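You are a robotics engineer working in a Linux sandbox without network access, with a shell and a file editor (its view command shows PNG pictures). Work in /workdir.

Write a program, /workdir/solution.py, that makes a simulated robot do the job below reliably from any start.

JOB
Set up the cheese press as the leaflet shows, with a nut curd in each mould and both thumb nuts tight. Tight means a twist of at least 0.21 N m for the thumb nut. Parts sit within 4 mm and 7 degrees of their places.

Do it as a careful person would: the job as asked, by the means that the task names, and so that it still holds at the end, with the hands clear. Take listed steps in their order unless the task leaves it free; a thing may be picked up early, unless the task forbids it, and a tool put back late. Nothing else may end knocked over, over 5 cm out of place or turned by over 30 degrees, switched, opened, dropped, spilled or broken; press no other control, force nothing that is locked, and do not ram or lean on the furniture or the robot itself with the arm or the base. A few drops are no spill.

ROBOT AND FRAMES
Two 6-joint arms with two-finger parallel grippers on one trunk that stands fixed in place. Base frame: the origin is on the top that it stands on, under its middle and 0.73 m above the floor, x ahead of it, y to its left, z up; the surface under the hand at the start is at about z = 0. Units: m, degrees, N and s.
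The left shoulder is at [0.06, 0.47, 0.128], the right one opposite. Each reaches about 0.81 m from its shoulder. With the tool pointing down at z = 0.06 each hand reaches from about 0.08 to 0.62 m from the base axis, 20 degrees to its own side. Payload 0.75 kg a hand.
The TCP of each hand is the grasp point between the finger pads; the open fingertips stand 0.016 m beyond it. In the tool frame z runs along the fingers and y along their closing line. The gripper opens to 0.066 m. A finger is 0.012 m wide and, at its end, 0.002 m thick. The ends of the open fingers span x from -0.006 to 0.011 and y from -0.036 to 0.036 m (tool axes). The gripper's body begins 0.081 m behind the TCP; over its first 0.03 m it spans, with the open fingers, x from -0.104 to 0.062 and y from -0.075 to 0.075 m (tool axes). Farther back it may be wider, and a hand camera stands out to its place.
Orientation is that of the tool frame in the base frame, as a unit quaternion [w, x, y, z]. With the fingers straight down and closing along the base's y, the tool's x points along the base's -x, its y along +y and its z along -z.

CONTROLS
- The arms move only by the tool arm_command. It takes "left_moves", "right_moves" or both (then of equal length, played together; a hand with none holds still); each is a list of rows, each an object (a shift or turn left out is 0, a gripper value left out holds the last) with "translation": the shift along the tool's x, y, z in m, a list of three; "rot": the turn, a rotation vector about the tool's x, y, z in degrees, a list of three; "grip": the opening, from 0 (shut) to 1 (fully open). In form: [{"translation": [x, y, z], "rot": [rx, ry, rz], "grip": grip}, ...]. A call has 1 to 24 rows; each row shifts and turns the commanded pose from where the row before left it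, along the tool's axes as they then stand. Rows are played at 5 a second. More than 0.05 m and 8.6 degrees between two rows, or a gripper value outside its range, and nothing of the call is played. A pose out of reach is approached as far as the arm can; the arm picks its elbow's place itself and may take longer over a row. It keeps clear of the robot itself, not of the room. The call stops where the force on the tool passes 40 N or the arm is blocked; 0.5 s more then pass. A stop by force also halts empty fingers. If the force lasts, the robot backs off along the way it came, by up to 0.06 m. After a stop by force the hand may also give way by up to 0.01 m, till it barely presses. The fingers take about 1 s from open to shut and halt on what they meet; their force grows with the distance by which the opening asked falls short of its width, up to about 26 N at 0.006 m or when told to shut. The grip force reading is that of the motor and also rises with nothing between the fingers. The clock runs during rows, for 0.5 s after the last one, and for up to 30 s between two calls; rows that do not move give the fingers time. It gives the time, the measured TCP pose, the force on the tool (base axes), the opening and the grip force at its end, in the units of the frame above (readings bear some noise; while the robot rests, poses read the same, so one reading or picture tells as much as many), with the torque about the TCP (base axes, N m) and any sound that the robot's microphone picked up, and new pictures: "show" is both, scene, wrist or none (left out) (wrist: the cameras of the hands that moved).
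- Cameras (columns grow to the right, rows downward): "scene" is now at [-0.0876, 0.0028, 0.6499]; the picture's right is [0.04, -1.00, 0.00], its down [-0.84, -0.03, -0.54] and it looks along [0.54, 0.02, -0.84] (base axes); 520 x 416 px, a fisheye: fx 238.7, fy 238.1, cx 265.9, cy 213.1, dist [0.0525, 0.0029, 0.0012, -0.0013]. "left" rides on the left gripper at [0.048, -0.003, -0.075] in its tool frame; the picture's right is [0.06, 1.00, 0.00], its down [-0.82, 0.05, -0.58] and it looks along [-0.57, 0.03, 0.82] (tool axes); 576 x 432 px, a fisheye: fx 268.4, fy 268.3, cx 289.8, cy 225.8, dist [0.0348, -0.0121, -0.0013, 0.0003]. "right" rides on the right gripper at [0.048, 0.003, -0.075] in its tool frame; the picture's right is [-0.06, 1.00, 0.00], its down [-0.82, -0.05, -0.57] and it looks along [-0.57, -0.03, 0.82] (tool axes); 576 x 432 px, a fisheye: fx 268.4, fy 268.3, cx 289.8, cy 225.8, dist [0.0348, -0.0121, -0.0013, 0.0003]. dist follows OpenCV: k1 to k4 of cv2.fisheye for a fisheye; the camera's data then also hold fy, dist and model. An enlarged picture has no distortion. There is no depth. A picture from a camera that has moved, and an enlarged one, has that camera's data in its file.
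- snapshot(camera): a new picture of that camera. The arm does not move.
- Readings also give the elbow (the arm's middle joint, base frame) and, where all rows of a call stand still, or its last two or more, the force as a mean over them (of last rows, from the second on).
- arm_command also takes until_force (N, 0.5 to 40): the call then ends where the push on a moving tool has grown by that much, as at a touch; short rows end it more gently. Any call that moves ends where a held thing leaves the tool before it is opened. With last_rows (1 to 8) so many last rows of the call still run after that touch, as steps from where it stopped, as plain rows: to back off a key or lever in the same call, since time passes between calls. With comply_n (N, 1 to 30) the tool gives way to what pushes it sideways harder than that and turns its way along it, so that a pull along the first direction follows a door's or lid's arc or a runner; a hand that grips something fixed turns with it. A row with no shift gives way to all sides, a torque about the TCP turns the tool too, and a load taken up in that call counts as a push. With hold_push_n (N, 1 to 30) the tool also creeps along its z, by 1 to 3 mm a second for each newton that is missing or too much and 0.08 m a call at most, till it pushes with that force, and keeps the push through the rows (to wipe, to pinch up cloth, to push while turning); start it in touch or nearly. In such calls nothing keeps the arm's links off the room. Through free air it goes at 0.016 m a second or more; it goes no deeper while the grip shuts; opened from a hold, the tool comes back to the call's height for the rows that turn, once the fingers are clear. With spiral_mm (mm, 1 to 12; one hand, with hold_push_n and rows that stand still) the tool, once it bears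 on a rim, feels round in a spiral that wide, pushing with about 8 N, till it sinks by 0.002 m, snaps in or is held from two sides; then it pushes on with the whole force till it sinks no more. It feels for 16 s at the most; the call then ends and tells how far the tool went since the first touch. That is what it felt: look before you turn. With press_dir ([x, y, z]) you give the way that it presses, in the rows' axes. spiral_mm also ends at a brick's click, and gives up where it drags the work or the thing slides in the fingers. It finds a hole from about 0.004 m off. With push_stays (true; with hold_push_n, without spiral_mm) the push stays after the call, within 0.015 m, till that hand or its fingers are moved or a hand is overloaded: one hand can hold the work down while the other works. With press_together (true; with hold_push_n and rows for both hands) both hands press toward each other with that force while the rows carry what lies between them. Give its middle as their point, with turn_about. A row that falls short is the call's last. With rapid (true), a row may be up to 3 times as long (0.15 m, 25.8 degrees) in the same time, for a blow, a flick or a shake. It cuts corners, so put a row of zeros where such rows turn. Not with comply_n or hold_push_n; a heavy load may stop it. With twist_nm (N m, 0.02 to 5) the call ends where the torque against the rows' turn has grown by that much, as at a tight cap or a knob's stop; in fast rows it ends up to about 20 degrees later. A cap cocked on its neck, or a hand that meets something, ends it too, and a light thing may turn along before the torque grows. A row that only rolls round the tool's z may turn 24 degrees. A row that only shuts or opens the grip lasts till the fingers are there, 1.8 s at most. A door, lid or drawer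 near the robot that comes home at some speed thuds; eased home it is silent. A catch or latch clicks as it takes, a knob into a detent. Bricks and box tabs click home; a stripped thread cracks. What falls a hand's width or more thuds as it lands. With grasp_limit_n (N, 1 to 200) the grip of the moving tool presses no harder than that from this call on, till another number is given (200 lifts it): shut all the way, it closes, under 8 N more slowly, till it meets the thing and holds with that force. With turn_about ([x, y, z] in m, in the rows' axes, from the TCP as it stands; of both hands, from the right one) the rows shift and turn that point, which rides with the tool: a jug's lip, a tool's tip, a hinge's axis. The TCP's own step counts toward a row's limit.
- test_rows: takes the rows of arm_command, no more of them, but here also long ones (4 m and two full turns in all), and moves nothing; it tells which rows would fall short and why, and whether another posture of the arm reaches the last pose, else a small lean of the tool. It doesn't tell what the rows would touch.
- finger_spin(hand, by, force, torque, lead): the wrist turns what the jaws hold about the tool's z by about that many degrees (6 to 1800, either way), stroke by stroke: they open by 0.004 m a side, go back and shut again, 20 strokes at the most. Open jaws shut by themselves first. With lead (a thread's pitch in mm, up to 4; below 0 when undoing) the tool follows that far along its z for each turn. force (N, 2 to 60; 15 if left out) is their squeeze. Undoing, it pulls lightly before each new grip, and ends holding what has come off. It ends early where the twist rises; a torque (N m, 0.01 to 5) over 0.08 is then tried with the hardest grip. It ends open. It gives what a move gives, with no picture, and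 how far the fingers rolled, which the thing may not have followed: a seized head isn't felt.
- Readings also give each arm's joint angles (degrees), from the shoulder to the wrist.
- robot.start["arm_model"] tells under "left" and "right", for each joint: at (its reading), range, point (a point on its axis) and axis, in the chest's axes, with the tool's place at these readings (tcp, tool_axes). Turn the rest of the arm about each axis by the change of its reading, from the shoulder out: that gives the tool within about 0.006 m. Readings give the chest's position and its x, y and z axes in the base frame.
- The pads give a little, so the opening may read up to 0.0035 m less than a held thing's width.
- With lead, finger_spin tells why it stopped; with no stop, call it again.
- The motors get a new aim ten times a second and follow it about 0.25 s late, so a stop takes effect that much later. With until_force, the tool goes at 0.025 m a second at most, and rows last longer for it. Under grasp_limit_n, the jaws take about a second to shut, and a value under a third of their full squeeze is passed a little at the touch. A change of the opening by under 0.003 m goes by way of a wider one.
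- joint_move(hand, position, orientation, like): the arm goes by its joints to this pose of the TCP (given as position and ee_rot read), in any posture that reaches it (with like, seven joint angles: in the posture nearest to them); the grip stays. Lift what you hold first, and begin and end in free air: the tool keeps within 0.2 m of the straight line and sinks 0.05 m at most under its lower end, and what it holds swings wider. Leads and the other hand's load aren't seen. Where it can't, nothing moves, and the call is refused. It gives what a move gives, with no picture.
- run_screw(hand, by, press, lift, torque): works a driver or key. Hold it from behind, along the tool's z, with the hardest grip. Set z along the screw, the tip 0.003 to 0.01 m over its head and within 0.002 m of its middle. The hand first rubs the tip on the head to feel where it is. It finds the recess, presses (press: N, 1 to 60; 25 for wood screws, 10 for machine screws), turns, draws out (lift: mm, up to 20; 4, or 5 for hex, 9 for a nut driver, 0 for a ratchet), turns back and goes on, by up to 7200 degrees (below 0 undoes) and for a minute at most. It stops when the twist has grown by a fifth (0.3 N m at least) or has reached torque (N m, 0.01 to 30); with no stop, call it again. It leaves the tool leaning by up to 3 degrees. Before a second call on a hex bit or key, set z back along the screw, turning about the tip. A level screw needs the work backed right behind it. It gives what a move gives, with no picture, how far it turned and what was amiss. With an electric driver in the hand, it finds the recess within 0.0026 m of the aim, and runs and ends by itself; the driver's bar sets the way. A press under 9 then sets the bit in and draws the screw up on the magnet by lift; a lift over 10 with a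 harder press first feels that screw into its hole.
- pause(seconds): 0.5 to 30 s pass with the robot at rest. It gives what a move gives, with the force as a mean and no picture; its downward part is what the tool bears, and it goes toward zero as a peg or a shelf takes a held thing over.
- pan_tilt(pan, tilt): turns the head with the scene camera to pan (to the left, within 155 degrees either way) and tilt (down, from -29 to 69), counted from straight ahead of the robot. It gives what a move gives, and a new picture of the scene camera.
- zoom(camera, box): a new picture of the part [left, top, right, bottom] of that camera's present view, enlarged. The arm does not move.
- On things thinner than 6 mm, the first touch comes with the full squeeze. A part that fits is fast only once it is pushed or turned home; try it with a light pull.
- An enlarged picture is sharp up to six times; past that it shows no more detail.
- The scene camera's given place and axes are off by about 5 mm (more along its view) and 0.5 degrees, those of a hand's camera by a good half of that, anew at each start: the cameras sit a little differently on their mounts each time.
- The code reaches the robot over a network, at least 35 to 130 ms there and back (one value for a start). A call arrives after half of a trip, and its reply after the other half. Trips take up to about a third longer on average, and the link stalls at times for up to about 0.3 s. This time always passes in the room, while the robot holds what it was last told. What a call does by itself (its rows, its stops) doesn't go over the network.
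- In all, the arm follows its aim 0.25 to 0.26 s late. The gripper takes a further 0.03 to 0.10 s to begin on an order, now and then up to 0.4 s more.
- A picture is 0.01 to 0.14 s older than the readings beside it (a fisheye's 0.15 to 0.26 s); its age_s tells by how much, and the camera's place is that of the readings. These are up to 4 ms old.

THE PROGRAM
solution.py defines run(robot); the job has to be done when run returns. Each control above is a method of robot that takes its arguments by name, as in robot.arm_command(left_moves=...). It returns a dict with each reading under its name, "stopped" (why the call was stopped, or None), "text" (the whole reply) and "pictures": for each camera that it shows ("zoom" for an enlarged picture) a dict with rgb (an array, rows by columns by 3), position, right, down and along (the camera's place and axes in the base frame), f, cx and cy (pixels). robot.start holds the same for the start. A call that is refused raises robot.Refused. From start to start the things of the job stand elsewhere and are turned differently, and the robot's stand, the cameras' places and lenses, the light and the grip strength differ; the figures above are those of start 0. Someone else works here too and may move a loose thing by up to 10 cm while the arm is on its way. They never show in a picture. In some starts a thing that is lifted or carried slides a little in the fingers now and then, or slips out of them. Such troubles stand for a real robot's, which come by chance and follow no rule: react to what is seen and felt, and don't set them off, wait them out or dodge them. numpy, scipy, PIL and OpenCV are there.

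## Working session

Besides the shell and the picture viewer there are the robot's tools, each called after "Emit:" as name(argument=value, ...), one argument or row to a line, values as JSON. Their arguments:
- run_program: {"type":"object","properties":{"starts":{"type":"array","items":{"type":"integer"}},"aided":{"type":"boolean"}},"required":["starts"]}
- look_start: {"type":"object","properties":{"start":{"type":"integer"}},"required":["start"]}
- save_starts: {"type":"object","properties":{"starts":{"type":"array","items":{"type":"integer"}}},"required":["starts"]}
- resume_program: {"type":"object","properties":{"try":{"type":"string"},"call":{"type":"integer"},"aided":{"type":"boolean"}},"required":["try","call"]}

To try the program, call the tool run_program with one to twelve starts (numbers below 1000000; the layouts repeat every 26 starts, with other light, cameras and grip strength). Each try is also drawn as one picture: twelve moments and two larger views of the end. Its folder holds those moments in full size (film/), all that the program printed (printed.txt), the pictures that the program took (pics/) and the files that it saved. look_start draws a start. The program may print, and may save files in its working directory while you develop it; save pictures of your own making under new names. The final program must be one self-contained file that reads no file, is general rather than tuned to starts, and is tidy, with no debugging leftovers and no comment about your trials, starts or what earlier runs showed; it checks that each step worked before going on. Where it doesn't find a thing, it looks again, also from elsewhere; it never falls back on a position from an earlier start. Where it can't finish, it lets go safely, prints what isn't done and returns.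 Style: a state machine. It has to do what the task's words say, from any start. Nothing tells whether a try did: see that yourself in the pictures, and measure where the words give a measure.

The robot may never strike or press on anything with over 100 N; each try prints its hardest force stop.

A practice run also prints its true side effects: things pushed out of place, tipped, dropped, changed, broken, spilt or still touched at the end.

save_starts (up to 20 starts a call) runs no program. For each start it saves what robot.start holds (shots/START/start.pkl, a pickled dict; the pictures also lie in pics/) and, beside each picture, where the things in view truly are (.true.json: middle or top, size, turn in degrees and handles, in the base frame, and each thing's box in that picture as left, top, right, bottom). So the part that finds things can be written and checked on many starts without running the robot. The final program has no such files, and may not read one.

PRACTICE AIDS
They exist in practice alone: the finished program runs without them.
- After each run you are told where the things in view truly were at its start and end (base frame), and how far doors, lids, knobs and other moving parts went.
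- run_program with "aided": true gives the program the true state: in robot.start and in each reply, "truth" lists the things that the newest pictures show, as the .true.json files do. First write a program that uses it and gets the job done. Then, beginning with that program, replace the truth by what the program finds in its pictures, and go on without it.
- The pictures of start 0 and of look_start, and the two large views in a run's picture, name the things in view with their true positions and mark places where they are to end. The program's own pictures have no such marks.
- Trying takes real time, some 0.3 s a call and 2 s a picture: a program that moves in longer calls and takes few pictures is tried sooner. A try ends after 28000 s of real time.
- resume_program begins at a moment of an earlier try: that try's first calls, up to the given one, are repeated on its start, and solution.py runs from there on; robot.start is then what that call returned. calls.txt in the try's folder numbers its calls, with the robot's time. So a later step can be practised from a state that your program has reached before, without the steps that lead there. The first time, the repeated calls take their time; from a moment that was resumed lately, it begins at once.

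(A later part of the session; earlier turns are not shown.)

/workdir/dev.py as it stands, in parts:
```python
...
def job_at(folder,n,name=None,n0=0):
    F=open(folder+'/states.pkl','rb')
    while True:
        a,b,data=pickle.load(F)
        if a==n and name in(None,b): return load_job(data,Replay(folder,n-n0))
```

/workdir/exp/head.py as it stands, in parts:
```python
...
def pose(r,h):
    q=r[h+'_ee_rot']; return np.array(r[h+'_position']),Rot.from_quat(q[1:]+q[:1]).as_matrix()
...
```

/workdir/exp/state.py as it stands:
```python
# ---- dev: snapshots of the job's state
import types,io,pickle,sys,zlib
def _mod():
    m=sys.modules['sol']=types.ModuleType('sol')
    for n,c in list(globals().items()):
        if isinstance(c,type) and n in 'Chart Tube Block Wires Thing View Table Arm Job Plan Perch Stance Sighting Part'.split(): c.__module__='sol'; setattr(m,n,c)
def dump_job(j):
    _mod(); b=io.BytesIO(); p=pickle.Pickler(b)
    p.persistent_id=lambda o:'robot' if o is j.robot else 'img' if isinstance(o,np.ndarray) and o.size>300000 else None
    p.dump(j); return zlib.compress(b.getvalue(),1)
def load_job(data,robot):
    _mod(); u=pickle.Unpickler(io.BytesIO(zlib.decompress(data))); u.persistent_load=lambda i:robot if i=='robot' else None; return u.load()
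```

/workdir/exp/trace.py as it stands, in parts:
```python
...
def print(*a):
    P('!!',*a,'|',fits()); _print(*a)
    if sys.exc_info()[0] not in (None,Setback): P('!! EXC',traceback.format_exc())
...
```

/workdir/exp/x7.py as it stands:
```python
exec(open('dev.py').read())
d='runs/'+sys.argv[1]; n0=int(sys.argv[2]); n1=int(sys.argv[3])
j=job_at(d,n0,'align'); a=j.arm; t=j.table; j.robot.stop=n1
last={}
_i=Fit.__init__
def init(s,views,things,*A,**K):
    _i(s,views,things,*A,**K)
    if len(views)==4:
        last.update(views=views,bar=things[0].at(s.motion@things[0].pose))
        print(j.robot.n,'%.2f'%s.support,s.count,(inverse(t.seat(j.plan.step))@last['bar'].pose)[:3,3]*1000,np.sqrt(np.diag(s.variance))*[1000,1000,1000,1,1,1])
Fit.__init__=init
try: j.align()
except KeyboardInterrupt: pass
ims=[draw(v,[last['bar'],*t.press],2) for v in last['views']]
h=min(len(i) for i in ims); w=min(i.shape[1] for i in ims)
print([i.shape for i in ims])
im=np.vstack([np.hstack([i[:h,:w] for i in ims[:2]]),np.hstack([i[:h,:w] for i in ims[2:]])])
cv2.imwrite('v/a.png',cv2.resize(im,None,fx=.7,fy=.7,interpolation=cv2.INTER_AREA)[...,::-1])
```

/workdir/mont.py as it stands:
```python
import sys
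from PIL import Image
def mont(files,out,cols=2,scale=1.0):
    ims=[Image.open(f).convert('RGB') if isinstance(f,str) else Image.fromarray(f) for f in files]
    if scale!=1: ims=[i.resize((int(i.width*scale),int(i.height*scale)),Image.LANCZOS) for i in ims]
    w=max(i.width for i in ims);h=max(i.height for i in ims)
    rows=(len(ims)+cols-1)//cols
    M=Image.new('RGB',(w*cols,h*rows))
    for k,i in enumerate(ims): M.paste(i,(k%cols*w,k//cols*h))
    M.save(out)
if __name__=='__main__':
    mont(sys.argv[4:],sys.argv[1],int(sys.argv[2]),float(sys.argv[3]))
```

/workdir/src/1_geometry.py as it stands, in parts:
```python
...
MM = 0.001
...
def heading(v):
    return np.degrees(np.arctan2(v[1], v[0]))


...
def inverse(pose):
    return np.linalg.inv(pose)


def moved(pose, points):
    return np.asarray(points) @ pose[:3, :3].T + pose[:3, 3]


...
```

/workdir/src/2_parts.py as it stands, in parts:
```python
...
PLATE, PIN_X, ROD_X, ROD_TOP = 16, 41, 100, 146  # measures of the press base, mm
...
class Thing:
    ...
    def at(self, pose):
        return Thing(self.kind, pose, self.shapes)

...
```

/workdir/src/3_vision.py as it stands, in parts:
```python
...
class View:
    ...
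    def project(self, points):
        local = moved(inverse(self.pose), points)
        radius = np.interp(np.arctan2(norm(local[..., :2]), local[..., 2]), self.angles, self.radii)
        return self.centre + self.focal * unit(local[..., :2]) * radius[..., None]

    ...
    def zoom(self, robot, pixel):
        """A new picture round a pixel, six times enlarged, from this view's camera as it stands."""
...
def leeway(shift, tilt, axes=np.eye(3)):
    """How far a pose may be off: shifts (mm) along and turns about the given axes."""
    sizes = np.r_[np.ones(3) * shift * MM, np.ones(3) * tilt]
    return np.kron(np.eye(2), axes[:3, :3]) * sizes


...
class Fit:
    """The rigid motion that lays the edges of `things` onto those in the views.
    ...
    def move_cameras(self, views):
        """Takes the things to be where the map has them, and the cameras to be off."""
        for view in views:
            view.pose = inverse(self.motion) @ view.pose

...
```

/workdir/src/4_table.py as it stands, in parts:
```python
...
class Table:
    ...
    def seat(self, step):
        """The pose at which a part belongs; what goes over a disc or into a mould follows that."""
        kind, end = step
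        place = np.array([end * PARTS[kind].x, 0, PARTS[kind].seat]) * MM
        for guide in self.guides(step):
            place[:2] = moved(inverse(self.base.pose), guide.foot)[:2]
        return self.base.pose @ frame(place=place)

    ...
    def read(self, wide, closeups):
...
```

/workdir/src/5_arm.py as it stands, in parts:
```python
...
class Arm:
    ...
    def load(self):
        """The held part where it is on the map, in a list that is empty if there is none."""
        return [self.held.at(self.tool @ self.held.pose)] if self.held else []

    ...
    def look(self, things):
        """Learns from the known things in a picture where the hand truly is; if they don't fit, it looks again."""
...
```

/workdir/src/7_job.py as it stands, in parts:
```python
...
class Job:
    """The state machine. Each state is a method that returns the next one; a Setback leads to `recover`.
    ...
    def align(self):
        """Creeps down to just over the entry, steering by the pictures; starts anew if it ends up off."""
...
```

View /workdir/v/a.png

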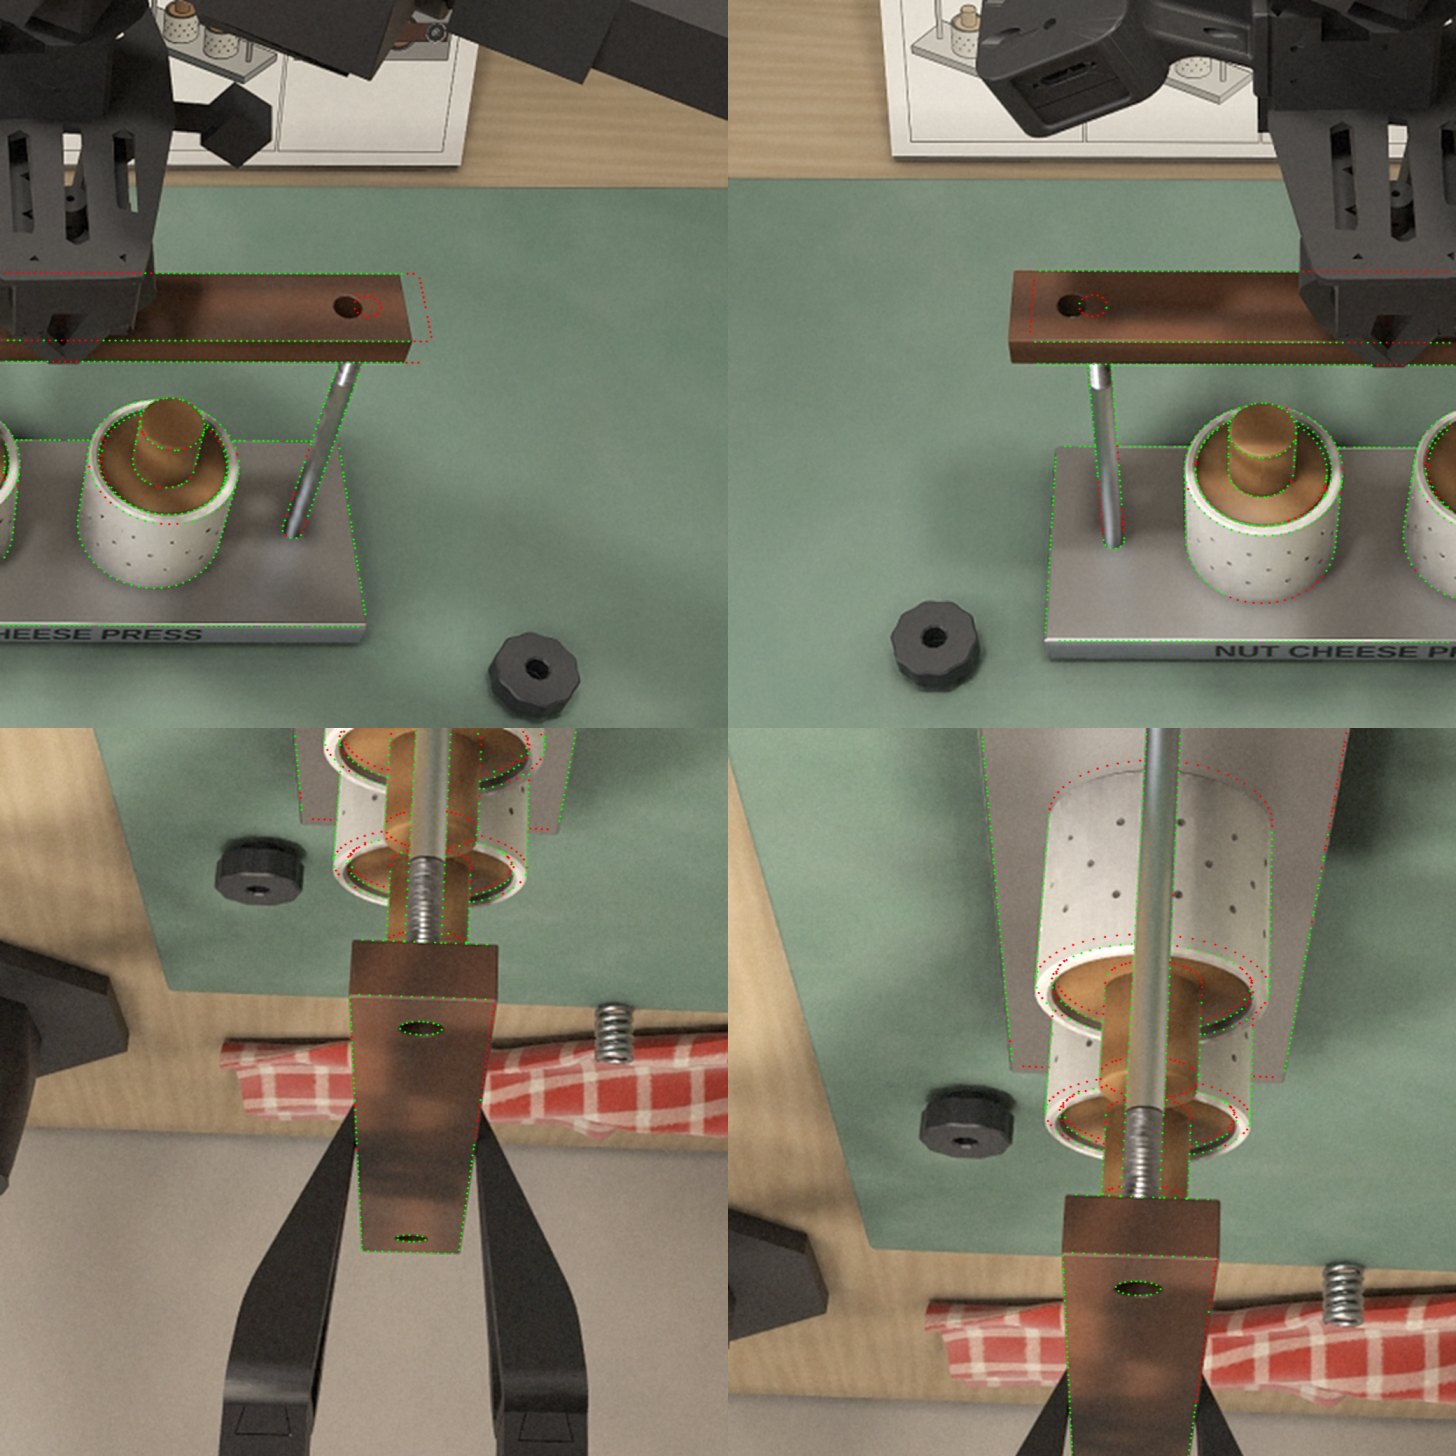

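```bash
cd /workdir && nproc && cat > exp/x8.py <<'EOF'
exec(open('dev.py').read())
from multiprocessing import Pool
def one(d):
    out=[]
    F=open(d+'/states.pkl','rb'); st=[]
    try:
        while True:
            a,b,data=pickle.load(F)
            if b=='align': st.append((a,data))
    except EOFError: pass
    class Dummy: pass
    first=None
    for a,data in st:
        j=load_job(data,Dummy())
        if j.kind=='bar' and j.plan.step: first=a;break
    if first is None: return d,[]
    j=job_at(d,first,'align'); j.robot.stop=first+40
    def mfa(self):
        arm, table = self.arm, self.table
        tips = moved(table.base.pose, np.array([(-ROD_X, 0, ROD_TOP - 25), (ROD_X, 0, ROD_TOP - 25)]) * MM)
        other, = (a for a in self.arms if a is not arm)
        sets=[]
        for wide in (table.overview, other.look(table.things)):
            sets.append([wide.zoom(self.robot, pixel) for pixel in wide.project(tips)])
        bar = arm.held.at(table.seat(self.plan.step) @ inverse(self.seat) @ arm.load[0].pose)
        s=''
        for name,lw,n in (('new',leeway(1.5,.15),80),('old',leeway(.7,.1),10)):
            cl=[]; s+=' |'+name
            t0=time.process_time()
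            for views in sets:
                views=[copy.copy(v) for v in views]
                f=Fit(views, table.press, lw, tips.mean(0), arm.load, starts=n); f.move_cameras(views); cl+=views; s+=' %.2f'%f.support
            fit = Fit(cl, [bar], leeway(2, 0.8), bar.middle, [table.base], starts=30)
            b=bar.at(fit.motion@bar.pose)
            g=Fit(cl[:2],[b],leeway([4,.001,.001],.001,b.pose),b.middle,[table.base],starts=30)
            r=(inverse(table.seat(self.plan.step))@b.pose)[:3,3]*1000
            s+=' bar %.2f %s len %+.2f t%.1f'%(fit.support,np.round(r,1),(inverse(b.pose)@g.motion@b.pose)[0,3]*1000,time.process_time()-t0)
        out.append(s)
        self.seat = arm.load[0].pose @ inverse(fit.motion @ bar.pose) @ table.seat(self.plan.step)
        if len(out)>=2: raise KeyboardInterrupt
    Job.measure_from_aside=mfa
    try: j.align()
    except KeyboardInterrupt: pass
    return d+' yaw %.0f'%heading(j.table.base.pose[:3,0]),out
ds=sorted(glob.glob('runs/050_start*')+glob.glob('runs/049_start*')+glob.glob('runs/048_start*'))
ds=[d for d in ds if os.path.exists(d+'/rec.pkl')]
with Pool(4) as p:
    for d,out in p.imap(one,ds):
        print(d)
        for o in out: print('  ',o)
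EOF
OMP_NUM_THREADS=1 timeout 550 python3 exp/x8.py
```

```text
2
runs/048_start144 yaw 91
    |new 0.67 0.78 bar 0.75 [ 1.7  1.1 82.9] len +0.10 t0.7 |old 0.66 0.77 bar 0.76 [ 1.6  1.3 82.7] len +0.07 t0.4
    |new 0.63 0.77 bar 0.76 [-1.  -0.9 57. ] len +0.15 t0.7 |old 0.63 0.76 bar 0.76 [-1.  -0.8 56.8] len +0.10 t0.5
runs/048_start164 yaw 90
    |new 0.77 0.75 bar 0.78 [ 0.9  1.8 74.9] len +0.16 t0.7 |old 0.76 0.75 bar 0.80 [ 1.   1.8 74.9] len +0.10 t0.4
    |new 0.77 0.75 bar 0.80 [ 0.5 -1.  57.8] len +0.11 t0.7 |old 0.78 0.75 bar 0.81 [ 0.5 -1.  57.8] len +0.09 t0.4
runs/048_start165 yaw 172
    |new 0.73 0.70 bar 0.73 [ 1.   0.6 80.5] len +0.01 t0.7 |old 0.72 0.66 bar 0.75 [ 1.1  0.6 80.7] len +0.07 t0.4
    |new 0.68 0.70 bar 0.72 [-0.   0.1 57.4] len +0.02 t0.7 |old 0.69 0.68 bar 0.72 [ 0.1  0.1 57.4] len +0.03 t0.5
runs/048_start166 yaw 90
    |new 0.75 0.73 bar 0.82 [ 0.7  0.6 73.4] len -0.32 t0.7 |old 0.75 0.74 bar 0.82 [ 0.7  0.6 73.4] len -0.32 t0.5
    |new 0.75 0.74 bar 0.82 [ 0.4  0.1 50.7] len -0.12 t0.7 |old 0.75 0.74 bar 0.83 [ 0.4  0.1 50.7] len -0.15 t0.4
runs/048_start167 yaw 91
    |new 0.74 0.77 bar 0.79 [ 1.  -0.3 76.6] len +0.12 t0.8 |old 0.74 0.77 bar 0.79 [ 1.  -0.3 76.7] len +0.10 t0.5
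    |new 0.74 0.76 bar 0.78 [-0.3  0.1 58.4] len +0.13 t0.7 |old 0.74 0.76 bar 0.78 [-0.3  0.2 58.3] len +0.11 t0.5
runs/048_start168 yaw 90
    |new 0.78 0.80 bar 0.80 [-1.4 -0.7 80.2] len -0.07 t0.8 |old 0.78 0.80 bar 0.80 [-1.4 -0.7 80.1] len -0.07 t0.5
    |new 0.78 0.81 bar 0.78 [ 0.3  0.8 57.8] len -0.15 t0.7 |old 0.78 0.81 bar 0.78 [ 0.3  0.8 57.8] len -0.15 t0.5
runs/048_start185 yaw 10
    |new 0.76 0.78 bar 0.76 [-0.4 -1.7 80.3] len -0.01 t0.8 |old 0.76 0.78 bar 0.76 [-0.3 -1.7 80.3] len -0.00 t0.5
    |new 0.73 0.78 bar 0.73 [ 0.1 -0.4 56.2] len +0.00 t0.7 |old 0.73 0.78 bar 0.73 [ 0.1 -0.4 56.1] len +0.01 t0.4
runs/048_start51 yaw 94
    |new 0.74 0.69 bar 0.81 [-0.6  0.3 69.9] len +0.12 t0.8 |old 0.73 0.69 bar 0.83 [-0.5  0.3 69.9] len +0.09 t0.5
    |new 0.74 0.71 bar 0.81 [-1.2  0.3 56.2] len +0.17 t0.7 |old 0.73 0.71 bar 0.82 [-1.2  0.2 56.2] len +0.16 t0.4
runs/048_start65 yaw 83
    |new 0.76 0.73 bar 0.74 [ 3.   0.1 83.1] len -3.97 t0.8 |old 0.76 0.72 bar 0.74 [-0.7 -0.  82.7] len -0.21 t0.5
    |new 0.75 0.72 bar 0.74 [ 3.3  0.5 57.3] len -3.71 t0.8 |old 0.75 0.72 bar 0.75 [-0.2  0.4 56.9] len -0.23 t0.5
runs/048_start66 yaw 92
    |new 0.58 0.39 bar 0.43 [ 0.2 -0.4 73.1] len +0.10 t0.7 |old 0.58 0.39 bar 0.43 [ 0.3 -0.1 73. ] len +0.01 t0.5
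    |new 0.59 0.41 bar 0.41 [ 1.7  2.3 57. ] len -0.15 t0.7 |old 0.59 0.39 bar 0.42 [ 1.7  2.3 56.7] len -0.05 t0.4
runs/048_start67 yaw 89
    |new 0.78 0.73 bar 0.80 [ 2.7  0.4 80.9] len -2.68 t0.8 |old 0.78 0.73 bar 0.80 [ 2.8  0.4 80.9] len -2.81 t0.5
    |new 0.78 0.75 bar 0.81 [-3.  -0.3 58.6] len -0.18 t0.8 |old 0.78 0.74 bar 0.82 [-3.  -0.3 58.5] len -0.19 t0.4
runs/048_start68 yaw 90
    |new 0.77 0.78 bar 0.78 [-0.2  0.6 79.9] len -0.07 t0.8 |old 0.77 0.78 bar 0.77 [-0.2  0.6 79.8] len -0.09 t0.5
    |new 0.77 0.79 bar 0.80 [-0.1  0.  57.9] len -0.03 t0.8 |old 0.77 0.79 bar 0.81 [-0.1  0.  57.9] len -0.04 t0.4
runs/049_start208 yaw 80
    |new 0.74 0.78 bar 0.75 [ 0.3 -0.6 83.1] len -0.05 t0.7 |old 0.74 0.77 bar 0.79 [ 0.3 -0.8 82.8] len -0.01 t0.5
    |new 0.72 0.77 bar 0.77 [-0.6  0.1 58.6] len -0.01 t0.8 |old 0.72 0.76 bar 0.78 [-0.6  0.1 58.4] len +0.01 t0.4
runs/049_start222 yaw 91
    |new 0.66 0.75 bar 0.72 [-0.6  0.6 81.5] len +0.23 t0.7 |old 0.66 0.75 bar 0.74 [-0.6  0.9 81.2] len +0.13 t0.4
    |new 0.63 0.74 bar 0.73 [-0.8 -0.3 59.9] len +0.47 t0.7 |old 0.62 0.75 bar 0.75 [-0.7  0.  59.6] len +0.28 t0.5
runs/049_start223 yaw 90
    |new 0.76 0.78 bar 0.87 [-1.6 -0.1 80.9] len -0.09 t0.7 |old 0.76 0.58 bar 0.75 [-1.7  0.5 81.6] len +0.03 t0.5
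    |new 0.76 0.80 bar 0.84 [-0.1  0.1 57.6] len -0.09 t0.7 |old 0.76 0.80 bar 0.84 [-0.   0.1 57.6] len -0.12 t0.4
runs/049_start225 yaw 90
    |new 0.78 0.76 bar 0.83 [ 0.5 -0.7 78.3] len -0.03 t0.8 |old 0.78 0.76 bar 0.83 [ 0.5 -0.7 78.3] len -0.02 t0.5
    |new 0.78 0.77 bar 0.83 [ 0.1 -0.3 58.4] len -0.08 t0.8 |old 0.78 0.77 bar 0.83 [ 0.1 -0.3 58.4] len -0.08 t0.5
runs/049_start226 yaw 91
    |new 0.72 0.70 bar 0.71 [-0.2 -0.1 76.5] len +0.27 t0.8 |old 0.72 0.71 bar 0.71 [-0.3 -0.1 76.5] len +0.26 t0.5
    |new 0.72 0.69 bar 0.68 [ 4.9 -1.1 58.3] len +5.02 t0.9 |old 0.72 0.70 bar 0.68 [ 5.  -1.1 58.3] len +2.10 t0.4
runs/049_start227 yaw 93
    |new 0.75 0.69 bar 0.79 [-0.1 -1.1 81.7] len -0.12 t0.8 |old 0.75 0.69 bar 0.79 [-0.  -1.  81.6] len -0.12 t0.5
    |new 0.74 0.69 bar 0.80 [ 0.2  1.9 56.6] len -0.11 t0.8 |old 0.75 0.69 bar 0.80 [ 0.2  1.9 56.6] len -0.11 t0.4
runs/049_start228 yaw 24
    |new 0.73 0.75 bar 0.75 [ 1.3 -0.5 80.2] len +0.15 t0.8 |old 0.73 0.49 bar 0.75 [ 0.6  0.7 82.9] len -0.11 t0.5
    |new 0.73 0.76 bar 0.72 [ 0.9 -0.9 56.2] len +0.14 t0.7 |old 0.73 0.49 bar 0.71 [ 0.3  0.2 58.9] len -0.15 t0.5
runs/049_start229 yaw 89
    |new 0.74 0.79 bar 0.79 [ 0.3  0.7 74.9] len -0.11 t0.8 |old 0.74 0.79 bar 0.79 [ 0.3  0.8 74.9] len -0.11 t0.5
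    |new 0.74 0.80 bar 0.79 [-0.2  0.3 58.2] len -0.12 t0.7 |old 0.74 0.80 bar 0.80 [-0.2  0.3 58.2] len -0.12 t0.5
runs/049_start230 yaw 90
    |new 0.73 0.67 bar 0.73 [ 0.6 -1.4 72.1] len +0.17 t0.7 |old 0.73 0.67 bar 0.75 [ 0.6 -1.7 71.6] len +0.21 t0.4
    |new 0.72 0.67 bar 0.74 [-0.2  0.2 58.6] len +0.24 t0.7 |old 0.71 0.67 bar 0.75 [-0.2  0.2 58.7] len +0.15 t0.4
runs/049_start231 yaw 90
    |new 0.76 0.76 bar 0.76 [-0.  -0.7 77.8] len -0.16 t0.7 |old 0.76 0.55 bar 0.67 [-0.4 -0.1 78.5] len +0.19 t0.4
    |new 0.76 0.76 bar 0.77 [ 0.2 -1.  55.2] len -0.17 t0.8 |old 0.77 0.54 bar 0.63 [-0.6 -0.8 55.9] len +0.54 t0.4
runs/049_start232 yaw 90
    |new 0.73 0.68 bar 0.77 [-1.1  0.3 76.6] len +0.15 t0.7 |old 0.73 0.68 bar 0.78 [-1.1  0.3 76.6] len +0.12 t0.5
    |new 0.73 0.68 bar 0.76 [ 0.4  0.1 58.1] len +0.07 t0.8 |old 0.73 0.68 bar 0.76 [ 0.4  0.2 58.1] len +0.06 t0.4
runs/049_start233 yaw 94
    |new 0.79 0.73 bar 0.79 [ 0.7 -0.6 71.4] len -0.11 t0.7 |old 0.79 0.73 bar 0.80 [ 0.7 -0.6 71.4] len -0.08 t0.4
    |new 0.79 0.73 bar 0.82 [-0.2  0.1 58.4] len -0.11 t0.8 |old 0.79 0.73 bar 0.82 [-0.3  0.2 58.4] len -0.10 t0.4
runs/050_start209 yaw 90
    |new 0.77 0.77 bar 0.81 [-1.2 -0.2 75.4] len -0.12 t0.9 |old 0.78 0.78 bar 0.81 [-1.2 -0.2 75.4] len -0.10 t0.5
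    |new 0.77 0.78 bar 0.78 [ 0.4 -0.2 58.2] len -0.09 t0.8 |old 0.77 0.78 bar 0.78 [ 0.4 -0.2 58.2] len -0.10 t0.4
runs/050_start210 yaw 89
    |new 0.80 0.76 bar 0.85 [-0.2 -2.8 78.2] len -0.01 t0.8 |old 0.80 0.76 bar 0.85 [-0.1 -2.9 78.1] len -0.05 t0.5
    |new 0.79 0.77 bar 0.80 [ 0.1  0.8 56.4] len -0.04 t0.7 |old 0.79 0.76 bar 0.80 [ 0.1  0.8 56.4] len -0.04 t0.4
runs/050_start211 yaw 10
    |new 0.74 0.79 bar 0.76 [-1.2 -0.2 83.6] len +0.03 t0.7 |old 0.74 0.78 bar 0.76 [-1.2 -0.2 83.5] len +0.03 t0.5
    |new 0.70 0.78 bar 0.74 [ 0.1  0.  57.4] len +0.03 t0.7 |old 0.70 0.78 bar 0.74 [ 0.1  0.  57.4] len +0.04 t0.5
runs/050_start212 yaw 90
    |new 0.78 0.78 bar 0.80 [ 0.  -0.6 81.6] len +0.00 t0.8 |old 0.78 0.57 bar 0.65 [-0.2  0.3 82.6] len +0.04 t0.5
    |new 0.79 0.78 bar 0.80 [ 0.1 -0.7 56.7] len -0.06 t0.7 |old 0.79 0.57 bar 0.64 [ 0.1 -0.7 56.8] len -0.02 t0.5
runs/050_start213 yaw 90
    |new 0.76 0.74 bar 0.77 [-0.3 -1.3 74.7] len -0.34 t0.8 |old 0.76 0.75 bar 0.76 [-0.3 -1.2 74.6] len -0.36 t0.5
    |new 0.76 0.74 bar 0.78 [ 0.3 -0.1 55.5] len -0.25 t0.7 |old 0.76 0.74 bar 0.79 [ 0.3 -0.1 55.5] len -0.27 t0.4
runs/050_start214 yaw 100
    |new 0.77 0.73 bar 0.72 [-0.7 -0.7 79.3] len +0.10 t0.9 |old 0.77 0.73 bar 0.74 [-0.7 -0.7 79.3] len +0.09 t0.4
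    |new 0.77 0.72 bar 0.73 [-0.1 -0.3 57.2] len +0.17 t0.8 |old 0.77 0.72 bar 0.74 [-0.1 -0.3 57.2] len +0.15 t0.5
runs/050_start215 yaw 41
    |new 0.75 0.72 bar 0.77 [ 0.  -3.2 76.5] len +0.09 t0.8 |old 0.75 0.72 bar 0.77 [-0.1 -3.1 76.6] len +0.09 t0.5
    |new 0.75 0.72 bar 0.75 [ 1.2  0.3 58.2] len +0.12 t0.9 |old 0.75 0.72 bar 0.75 [ 1.2  0.5 58.3] len +0.12 t0.5
runs/050_start216 yaw 90
    |new 0.77 0.76 bar 0.83 [ 1.1  1.3 75.1] len +0.08 t0.8 |old 0.76 0.76 bar 0.83 [ 1.1  1.2 74.9] len +0.08 t0.4
    |new 0.77 0.77 bar 0.83 [ 0.3 -0.4 58.6] len +0.09 t0.8 |old 0.77 0.77 bar 0.83 [ 0.3 -0.5 58.4] len +0.09 t0.5
runs/050_start217 yaw 173
    |new 0.71 0.65 bar 0.71 [ 2.2 -1.4 77.4] len +0.01 t0.7 |old 0.71 0.61 bar 0.72 [ 2.5 -1.3 78.2] len +0.07 t0.6
    |new 0.67 0.65 bar 0.70 [-0.1 -0.4 57.5] len +0.00 t0.7 |old 0.67 0.61 bar 0.70 [-0.2 -0.3 58.1] len +0.03 t0.5
runs/050_start218 yaw 90
    |new 0.76 0.72 bar 0.79 [ 0.4 -0.  78.1] len -0.36 t0.8 |old 0.76 0.72 bar 0.79 [ 0.4 -0.  78.1] len -0.34 t0.5
    |new 0.75 0.71 bar 0.79 [ 1.5  0.1 57.8] len -2.23 t0.7 |old 0.76 0.71 bar 0.79 [ 0.4  0.1 57.5] len -1.20 t0.5
runs/050_start219 yaw 90
    |new 0.74 0.75 bar 0.76 [-1.   0.2 80. ] len +0.16 t0.8 |old 0.74 0.75 bar 0.77 [-1.   0.3 80.1] len +0.12 t0.5
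    |new 0.73 0.76 bar 0.76 [-0.2  0.2 57.3] len +0.22 t0.7 |old 0.73 0.76 bar 0.77 [-0.2  0.2 57.2] len +0.15 t0.4
runs/050_start220 yaw 90
    |new 0.78 0.77 bar 0.80 [-1.5 -1.7 79.8] len -0.08 t0.7 |old 0.78 0.77 bar 0.80 [-1.5 -1.6 79.8] len -0.10 t0.4
    |new 0.78 0.77 bar 0.80 [ 0.2 -0.2 57.9] len -0.13 t0.7 |old 0.78 0.77 bar 0.80 [ 0.2 -0.2 57.9] len -0.13 t0.4
```

```bash
cd /workdir && awk '/== bar/{f=1} /== spring/{f=0} f' runs/050_start217/log.txt | grep -E "meas|end |Setback|==|^\[" | sed -E 's/all:[^ ]* //g' | cut -c1-250 | head -70
```

```text
== bar ('bar', 0) left cost 3.6 at [424.  -10.1  10.3] tilt 0 pitch 15 x 5 spot None
[397 533s] reach
[408 553s] grasp
[409 555s] lift
[411 556s] carry
[414 565s] align
   meas 420 rel [ 2.5 -1.3 78.2] tilt [0.2 0.5] yaw -0.08 miss 2.9 held [ 4.8 -0.2 20.2] bar:0.98/102[-0.1,0.,-0.3] press:0.71/746[-0.1,0.2,-0.3] press:0.61/806[-1.6,2.8,-0.,] bar:0.72/830[-1.7,-0.4,1.2]
   meas 432 rel [-0.2 -0.3 58.1] tilt [0.  0.1] yaw 0.30 miss 0.9 held [ 4.7 -0.2 20.3] bar:0.98/102[0.2,-0.,-0.,] press:0.67/657[0.1,0.2,-0.4] press:0.61/789[-1.5,2.7,0.,] bar:0.70/817[-0.4,0.2,0.1]
[432 572s] lower
   end 450 rel [-0.8  0.4 69.9] tilt [-0.  -0.4] yaw -0.21 held [ 4.4 -0.2 20.1] bar:0.99/101[0.3,-0.,,0.3]
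[450 600s] align
   meas 456 rel [-0.6  0.4 69.9] tilt [-0.1 -0.4] yaw -0.18 miss 0.9 held [ 4.5 -0.1 20.2] bar:0.97/101[0.,,0.,-0.1] press:0.69/692[-0.1,0.1,-0.3] press:0.61/810[-1.5,2.7,-0.,] bar:0.71/823[-0.1,0.5,0.1]
   meas 466 rel [ 0.1  0.1 57.1] tilt [-0.1  0.1] yaw -0.13 miss 0.4 held [ 4.3 -0.2 20.1] bar:0.98/101[0.2,-0.1,0.1] press:0.66/651[-0.,,0.,-0.2] press:0.60/788[-1.6,1.2,0.6] bar:0.69/820[0.,-0.,-0.3]
[466 605s] lower
   end 485 rel [-0.7  0.4 69.8] tilt [-0.2  0. ] yaw 0.09 held [ 4.1 -0.1 19.9] bar:0.98/101[0.2,0.,0.3]
[485 635s] align
   meas 491 rel [-0.7  0.5 70.2] tilt [-0.2  0. ] yaw 0.12 miss 1.0 held [ 4.2 -0.1 20. ] bar:0.98/100[-0.1,0.,-0.1] press:0.68/695[-0.,,0.,-0.3] press:0.61/808[-1.6,2.7,-0.,] bar:0.71/826[-0.,-0.4,0.5]
   meas 501 rel [-0.1  0.4 56.8] tilt [-0.  -0.2] yaw -0.02 miss 0.4 held [ 4.  -0.2 19.9] bar:0.99/102[0.1,-0.,,0.1] press:0.65/656[0.1,-0.1,-0.4] press:0.60/784[-1.6,0.2,1.,] bar:0.69/818[-0.1,0.2,-0.7]
[501 640s] lower
   end 519 rel [-0.4 -0.3 69.6] tilt [ 0.2 -0.1] yaw -0.05 held [ 4.  -0.1 19.8] bar:0.99/99[0.1,0.,0.2]
[519 668s] align
   meas 525 rel [-0.1 -0.3 70.5] tilt [ 0.1 -0. ] yaw -0.13 miss 0.5 held [ 4.  -0.1 19.7] bar:0.98/99[-0.1,0.,-0.,] press:0.67/705[-0.1,-0.1,-0.3] press:0.61/811[-1.4,2.4,0.2] bar:0.72/822[-0.3,-0.1,0.8]
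   meas 535 rel [-0.4 -0.3 57.5] tilt [ 0.  -0.1] yaw 0.32 miss 1.0 held [ 4.  -0.2 19.7] bar:0.99/98[0.1,-0.,,0.1] press:0.65/661[0.,-0.2,-0.3] press:0.60/781[-1.5,1.5,0.6] bar:0.69/816[0.,,0.3,-0.4]
[535 674s] lower
!! Setback in lower: the bar does not go down into its place | bar:0.98/97[0.2,0.,0.2]
[554 703s] recover
[557 708s] survey
[569 715s] put_aside
[569 715s] carry
[571 745s] align
   meas 572 rel [ 0.6 -0.4 22.9] tilt [-0. -0.] yaw 30.15 miss 0.9 held [ 3.7 -0.2 19.3] bar:0.96/98[-0.1,0.,,0.2]
   meas 579 rel [-0.5 -0.   1.5] tilt [-0.3 -0.1] yaw 29.96 miss 0.5 held [ 3.5 -0.2 19. ] bar:0.94/98[-0.1,-0.1,0.3]
[579 751s] lower
   end 581 rel [-0.2 -0.   1.1] tilt [-0.5 -0.1] yaw 30.02 held [ 3.6 -0.2 19. ] bar:0.93/98[0.1,0.,0.,]
[581 752s] release
[582 754s] leave
[583 756s] survey
== bar ('bar', 0) left cost 1.2 at [375.4 275.2  10.4] tilt 0 pitch 0 x 3 spot None
[596 763s] reach
[606 779s] grasp
[607 780s] lift
[609 782s] carry
[612 789s] align
   meas 618 rel [ 2.2 -0.2 76.3] tilt [-1.1  1.3] yaw 0.01 miss 2.3 held [ 1.7 -0.1 20.3] bar:0.79/117[-0.,,0.5,-0.1] bar:0.93/121[0.,-0.,-2.7] press:0.68/741[-0.2,0.2,-0.2] press:0.67/814[-1.8,-1.1,1.6] bar:0.71/826[-2.,-1.,,0.1]
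   meas 629 rel [-0.6 -0.1 58.1] tilt [-0.1  0.2] yaw -0.06 miss 0.6 held [ 1.8 -0.2 20.2] bar:0.92/121[0.,0.,0.1] press:0.68/675[-0.1,0.1,-0.2] press:0.66/796[-1.7,-1.1,1.7] bar:0.68/819[0.5,-0.2,-0.2]
[629 796s] lower
   end 647 rel [-1.1 -0.9 70.1] tilt [ 0.3 -0.6] yaw -0.24 held [ 1.4 -0.2 19.9] bar:0.93/121[-0.3,0.,,0.3]
[647 825s] align
   meas 653 rel [-1.2 -1.1 71. ] tilt [ 0.4 -0.1] yaw -0.32 miss 2.1 held [ 1.3 -0.2 19.8] bar:0.93/121[-0.,,0.,,0.1] press:0.70/734[-0.2,0.,-0.2] press:0.62/806[-1.4,2.6,0.2] bar:0.71/822[0.2,0.1,0.8]
   meas 663 rel [ 1.3  1.4 57.9] tilt [-0.5 -0.3] yaw 0.18 miss 2.2 held [ 1.4 -0.1 19.9] bar:0.91/122[0.,-0.,-0.1] press:0.68/642[-0.1,-0.,-0.2] press:0.65/788[-1.6,-0.8,1.7] bar:0.69/813[0.,,0.2,-0.4]
   meas 670 rel [-0.   0.1 67.7] tilt [0.  0.2] yaw 0.09 miss 0.3 held [ 1.3 -0.2 19.8] bar:0.93/121[-0.1,0.,,0.1] press:0.68/701[-0.1,0.,-0.2] press:0.60/808[-1.4,1.3,0.9] bar:0.71/819[-0.2,-0.3,0.3]
   meas 679 rel [ 0.2 -0.3 56.8] tilt [0.1 0.1] yaw 0.09 miss 0.5 held [ 1.3 -0.2 19.8] bar:0.93/122[-0.,0.,-0.] press:0.67/666[-0.2,-0.1,-0.2] press:0.61/784[-1.4,1.3,0.9] bar:0.68/820[0.1,-0.1,0.3]
[679 838s] lower
   end 697 rel [-1.  -0.3 71. ] tilt [ 0.  -0.3] yaw -0.31 held [ 1.1 -0.2 19.4] bar:0.91/123[-0.1,0.,,0.4]
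[697 867s] align
   meas 703 rel [-0.9 -0.6 71. ] tilt [ 0.1 -0.2] yaw -0.16 miss 1.3 held [ 1.2 -0.2 19.3] bar:0.92/123[0.1,-0.,,0.1] press:0.69/731[-0.1,-0.1,-0.2] press:0.62/806[-1.4,2.4,0.3] bar:0.71/822[-0.1,0.3,-0.2]
   meas 712 rel [-0.8  0.  58.5] tilt [0.1 0.1] yaw 0.18 miss 0.9 held [ 1.2 -0.2 19.3] bar:0.93/123[0.,-0.,-0.] press:0.68/667[-0.1,-0.1,-0.2] press:0.61/792[-1.4,1.9,0.6] bar:0.69/815[0.4,-0.3,-0.2]
[712 871s] lower
   end 730 rel [ 0.8 -0.3 68.8] tilt [-0.1  0.2] yaw -0.24 held [ 1.  -0.2 19. ] bar:0.92/123[-0.1,0.1,0.3]
[730 899s] align
   meas 736 rel [ 0.8 -0.5 68.8] tilt [-0.2 -0. ] yaw -0.08 miss 1.0 held [ 1.  -0.2 19. ] bar:0.92/123[0.,-0.,,0.1] press:0.69/717[-0.1,-0.2,-0.3] press:0.67/813[-1.7,-1.5,1.7] bar:0.69/824[-0.,,0.2,-0.1]
   meas 746 rel [ 0.  -0.2 57.4] tilt [-0.  -0.1] yaw -0.10 miss 0.4 held [ 1.1 -0.2 19. ] bar:0.92/123[0.,0.,0.] press:0.67/661[-0.1,-0.2,-0.3] press:0.67/792[-1.6,-1.3,1.6] bar:0.67/817[0.,,0.2,-0.1]
[746 905s] lower
!! Setback in lower: the bar does not go down into its place | bar:0.92/124[-0.,,0.,,0.3]
[765 934s] recover
[768 939s] survey
[779 946s] put_aside
[779 946s] carry
[781 980s] align
   meas 782 rel [ 0.4 -1.4 23. ] tilt [-0.   0.1] yaw 30.16 miss 1.6 held [ 0.9 -0.2 18.6] bar:0.94/123[-0.1,-0.1,0.,]
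```

```bash
cd /workdir && python3 exp/x7.py 050_start217 730 746; awk '/^\[746/{f=1} /^\[765/{f=0} f' runs/050_start217/log.txt | cut -c1-200;  awk '/^\[781/{f=1} /== spring/{f=0} f' runs/050_start217/log.txt | grep -E "meas|end |Setback|==|lower" | sed -E 's/all:[^ ]* //g' | cut -c1-250 | head -70
```

```text
736 0.69 824 [ 0.77 -0.46 68.78] [0.08 0.04 0.02 0.09 0.02 0.03]
746 0.67 817 [ 0.03 -0.2  57.38] [0.08 0.04 0.03 0.09 0.02 0.03]
[(1040, 1040, 3), (1040, 1040, 3), (1152, 1152, 3), (1152, 1152, 3)]
[746 905s] lower
      lower rel [ 0.3  0.2 56.6] tilt [-0.  -0.1] yaw -0.11 F [0.7, -1.3, 7.4]
      lower rel [ 0.1  0.2 56.5] tilt [ 0.1 -0.2] yaw -0.11 F [1.2, -2.6, 14.9]
      lower STIR rel [1.7] tilt
      lower rel [-0.4  0.9 56.1] tilt [ 0.4 -0.3] yaw -0.00 F [0.6, -1.4, 8.2]
      lower rel [-0.4  0.9 56.1] tilt [ 0.4 -0.3] yaw -0.00 F [-0.4, -0.2, 7.7]
      lower rel [-0.4  0.9 56.1] tilt [ 0.4 -0.3] yaw -0.00 F [-0.9, -1.4, 11.0]
      lower rel [-0.6  1.  56. ] tilt [ 0.4 -0.4] yaw -0.00 F [-0.1, -1.1, 16.9]
      lower STIR rel [2.4] tilt
      lower rel [-1.1  1.5 56. ] tilt [ 0.7 -0.6] yaw -0.01 F [1.9, -2.6, 10.9]
      lower rel [-1.1  1.5 55.9] tilt [ 0.7 -0.6] yaw -0.01 F [0.3, -3.7, 16.2]
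      lower STIR rel [3.1] tilt
      lower rel [-1.4  0.9 56. ] tilt [ 1.  -0.5] yaw -0.36 F [1.4, -1.6, 10.6]
      lower rel [-1.4  0.9 56. ] tilt [ 1.  -0.6] yaw -0.37 F [2.5, -4.3, 15.4]
      lower STIR rel [3.8] tilt
      lower rel [-2.3 -2.3 56. ] tilt [ 0.8 -0. ] yaw -0.36 F [-1.1, 4.0, 3.3]
      lower rel [-2.3 -1.9 55.9] tilt [ 0.8 -0.1] yaw -0.25 F [-0.3, 2.6, 9.3]
      lower rel [-2.3 -1.5 55.9] tilt [ 0.8 -0.3] yaw -0.25 F [1.9, -0.1, 16.4]
!! Setback in lower: the bar does not go down into its place | all:0.88/89[0.1,-0.3,0.1] bar:0.92/124[-0.,,0.,,0.3]
   meas 782 rel [ 0.4 -1.4 23. ] tilt [-0.   0.1] yaw 30.16 miss 1.6 held [ 0.9 -0.2 18.6] bar:0.94/123[-0.1,-0.1,0.,]
   meas 789 rel [0.8 0.2 1.8] tilt [-0.3 -0. ] yaw 30.02 miss 0.8 held [ 1.  -0.1 18.3] bar:0.93/124[0.1,0.,0.3]
[789 986s] lower
      lower rel [0.8 0.1 1. ] tilt [-0.3 -0. ] yaw 30.02 F [-0.9, -0.2, 9.6]
   end 791 rel [0.9 0.2 1. ] tilt [-0.3 -0. ] yaw 30.03 held [ 1.1 -0.1 18.3] bar:0.92/124[0.1,0.1,0.1]
== bar ('bar', 0) left cost 1.3 at [375.5 274.4  10.2] tilt 0 pitch 0 x 28 spot None
   meas 828 rel [ 1.1 -2.1 79.2] tilt [-0.5  0.4] yaw 0.08 miss 2.5 held [27.5 -0.2 18.1] bar:0.98/114[0.2,-0.,-0.2] press:0.71/770[0.1,0.1,-0.6] press:0.65/802[-1.6,-1.,,1.3] bar:0.75/817[-2.1,0.1,0.1]
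   meas 838 rel [-0.3  0.  58.2] tilt [-0.2  0.2] yaw -0.02 miss 0.3 held [27.3 -0.2 18.1] bar:0.98/112[0.1,-0.,,0.,] press:0.70/658[-0.,,0.1,-0.4] press:0.66/794[-1.6,-0.9,1.3] bar:0.73/812[0.3,-0.1,0.4]
[838 1032s] lower
      lower rel [-0.4  0.3 57.1] tilt [-0.2  0.2] yaw -0.02 F [2.0, -3.1, 2.0]
      lower rel [-0.5  0.5 56.5] tilt [-0.2  0.1] yaw -0.02 F [2.1, -2.8, 9.3]
      lower rel [-0.5  0.6 56.4] tilt [-0.1 -0.1] yaw -0.02 F [3.3, -3.4, 13.0]
      lower STIR rel [1.7] tilt
      lower rel [-0.6  0.9 56.4] tilt [-0.  -0.3] yaw -0.14 F [0.3, 0.0, 5.7]
      lower rel [-0.6  0.9 56.4] tilt [-0.  -0.3] yaw -0.14 F [1.0, -2.0, 9.2]
      lower rel [-0.6  0.9 56.4] tilt [-0.  -0.4] yaw -0.14 F [1.6, -3.5, 15.3]
      lower STIR rel [2.4] tilt
      lower rel [-0.9  1.  56.2] tilt [ 0.4 -0.3] yaw -0.26 F [-0.4, 2.3, 5.1]
      lower rel [-0.9  1.  56.2] tilt [ 0.4 -0.3] yaw -0.26 F [1.2, -2.7, 11.8]
      lower STIR rel [3.1] tilt
      lower rel [-0.9  0.3 56.1] tilt [ 0.4 -0.1] yaw -0.61 F [-0.1, 1.3, 7.4]
      lower rel [-1.   0.5 56.1] tilt [ 0.4 -0.1] yaw -0.49 F [1.3, -1.6, 12.1]
      lower STIR rel [3.8] tilt
      lower rel [-0.8  1.7 56. ] tilt [ 0.5 -0.5] yaw -0.49 F [-2.9, 3.7, 4.9]
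      lower rel [-0.8  1.7 56. ] tilt [ 0.3 -0.5] yaw -0.49 F [0.1, 1.3, 10.1]
      lower rel [-0.8  1.8 55.9] tilt [ 0.3 -0.5] yaw -0.49 F [1.3, -1.9, 16.3]
   end 857 rel [-0.1  0.  72.1] tilt [ 0.2 -0.1] yaw -0.23 held [27.3 -0.  17.6] bar:0.97/112[0.1,0.,0.2]
   meas 863 rel [ 0.2  0.  72. ] tilt [ 0.2 -0.3] yaw -0.36 miss 0.7 held [27.3 -0.  17.6] bar:0.98/112[0.,-0.,0.] press:0.70/707[-0.1,0.1,-0.4] press:0.66/812[-1.7,-1.1,1.4] bar:0.74/825[-0.3,0.1,-0.,]
   meas 874 rel [ 0.5  0.  56.7] tilt [-0.2  0.1] yaw 0.06 miss 0.5 held [27.2 -0.1 17.6] bar:0.98/112[0.,-0.,0.] press:0.69/650[-0.,,0.,-0.3] press:0.66/791[-1.6,-0.9,1.4] bar:0.73/812[-0.3,0.4,-0.5]
[874 1068s] lower
      lower rel [ 0.5  0.1 56. ] tilt [-0.1  0.2] yaw 0.06 F [2.1, -2.2, 10.3]
      lower rel [ 0.5  0.2 56. ] tilt [-0.1  0.1] yaw 0.06 F [2.6, -1.8, 14.2]
      lower STIR rel [1.7] tilt
      lower rel [-0.   1.2 55.8] tilt [ 0.4 -0.1] yaw 0.06 F [0.0, 1.5, 4.6]
      lower rel [-0.   1.1 55.8] tilt [ 0.4 -0.1] yaw 0.06 F [0.1, -3.0, 9.9]
      lower rel [ 0.1  1.1 55.7] tilt [ 0.4 -0.1] yaw 0.06 F [1.8, -3.0, 13.0]
      lower STIR rel [2.4] tilt
      lower rel [-0.6  1.7 55.5] tilt [ 0.7 -0.5] yaw 0.05 F [-0.6, -1.5, 8.8]
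      lower rel [-0.6  1.7 55.5] tilt [ 0.7 -0.5] yaw 0.05 F [1.7, -3.9, 15.5]
      lower STIR rel [3.1] tilt
      lower rel [-0.6  0.6 55.4] tilt [ 0.8 -0.2] yaw -0.06 F [-3.0, 3.7, 3.9]
      lower rel [-0.6  0.6 55.4] tilt [ 0.8 -0.2] yaw -0.06 F [-0.1, 1.3, 9.4]
      lower rel [-0.5  0.7 55.4] tilt [ 0.7 -0.3] yaw 0.05 F [1.2, -1.7, 15.5]
      lower STIR rel [3.8] tilt
      lower rel [-1.  -0.1 55.1] tilt [ 0.8 -0.2] yaw -0.18 F [0.7, -1.1, 13.1]
      lower rel [-1.   0.2 55.1] tilt [ 0.8 -0.5] yaw -0.06 F [2.6, -3.4, 17.6]
   end 892 rel [-0.6  1.  69.4] tilt [ 0.3 -0.1] yaw 0.15 held [27.3  0.  16.9] bar:0.97/109[-0.,,0.,,0.3]
   meas 898 rel [-0.7  0.9 69.3] tilt [ 0.2 -0.2] yaw 0.22 miss 1.5 held [27.3  0.  16.9] bar:0.98/109[-0.,-0.,0.] press:0.70/676[-0.1,-0.,-0.4] press:0.65/803[-1.5,-1.2,1.4] bar:0.75/816[0.1,0.2,-0.2]
   meas 907 rel [-0.4  0.3 58.6] tilt [0.2 0. ] yaw 0.10 miss 0.6 held [27.4  0.  16.8] bar:0.97/109[-0.1,-0.,,0.,] press:0.69/652[-0.1,-0.1,-0.3] press:0.66/782[-1.5,-1.1,1.3] bar:0.73/813[0.5,-0.4,0.8]
[907 1101s] lower
      lower rel [-0.3  0.5 56.7] tilt [ 0.1 -0.1] yaw -0.24 F [-1.9, 1.9, 0.2]
      lower rel [-0.4  0.7 56.4] tilt [ 0.1 -0.1] yaw -0.25 F [0.3, -0.6, 4.4]
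      lower rel [-0.5  0.7 56.2] tilt [ 0.1 -0.3] yaw -0.36 F [2.5, -2.8, 14.9]
      lower STIR rel [1.7] tilt
      lower rel [-0.5  0.7 56.2] tilt [ 0.2 -0.2] yaw -0.36 F [-1.7, 2.4, 4.8]
      lower rel [-0.5  0.7 56.1] tilt [ 0.2 -0.2] yaw -0.36 F [0.3, -1.9, 10.6]
      lower rel [-0.6  0.8 56.1] tilt [ 0.3 -0.2] yaw -0.25 F [2.1, -2.6, 15.9]
      lower STIR rel [2.4] tilt
      lower rel [-1.1  1.1 56. ] tilt [ 0.6 -0.3] yaw -0.37 F [0.5, -1.7, 8.1]
      lower rel [-1.1  1.1 56. ] tilt [ 0.6 -0.3] yaw -0.37 F [0.9, -2.7, 11.4]
      lower STIR rel [3.1] tilt
      lower rel [-1.3  0.4 55.9] tilt [ 0.5 -0.2] yaw -0.59 F [0.9, -0.9, 10.6]
      lower rel [-1.3  0.5 55.9] tilt [ 0.6 -0.3] yaw -0.48 F [1.2, -1.7, 14.7]
      lower STIR rel [3.8] tilt
      lower rel [-1.9 -0.3 55.8] tilt [ 0.7 -0.1] yaw -0.71 F [0.3, -0.4, 9.5]
      lower rel [-1.9 -0.2 55.7] tilt [ 0.7 -0.2] yaw -0.71 F [1.9, -2.0, 14.9]
      lower rel [-1.9 -0.1 55.7] tilt [ 0.7 -0.4] yaw -0.60 F [1.3, -1.1, 16.9]
   end 926 rel [-1.1 -0.5 69.5] tilt [-0.  -0.1] yaw -0.16 held [27.3  0.  16.3] bar:0.97/110[0.1,0.,0.3]
   meas 932 rel [-0.8 -0.3 69.3] tilt [ 0.  -0.2] yaw -0.08 miss 0.9 held [27.4 -0.  16.2] bar:0.99/110[-0.,-0.,0.] press:0.69/707[-0.1,-0.1,-0.5] press:0.66/801[-1.5,-1.2,1.4] bar:0.74/815[-0.2,-0.3,-0.1]
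   meas 942 rel [ 0.1  0.  58.3] tilt [ 0.1 -0. ] yaw -0.15 miss 0.3 held [27.4 -0.  16.2] bar:0.98/110[-0.,-0.,0.] press:0.70/655[-0.,-0.1,-0.4] press:0.67/793[-1.6,-1.1,1.4] bar:0.72/820[-0.2,0.2,-0.,]
```

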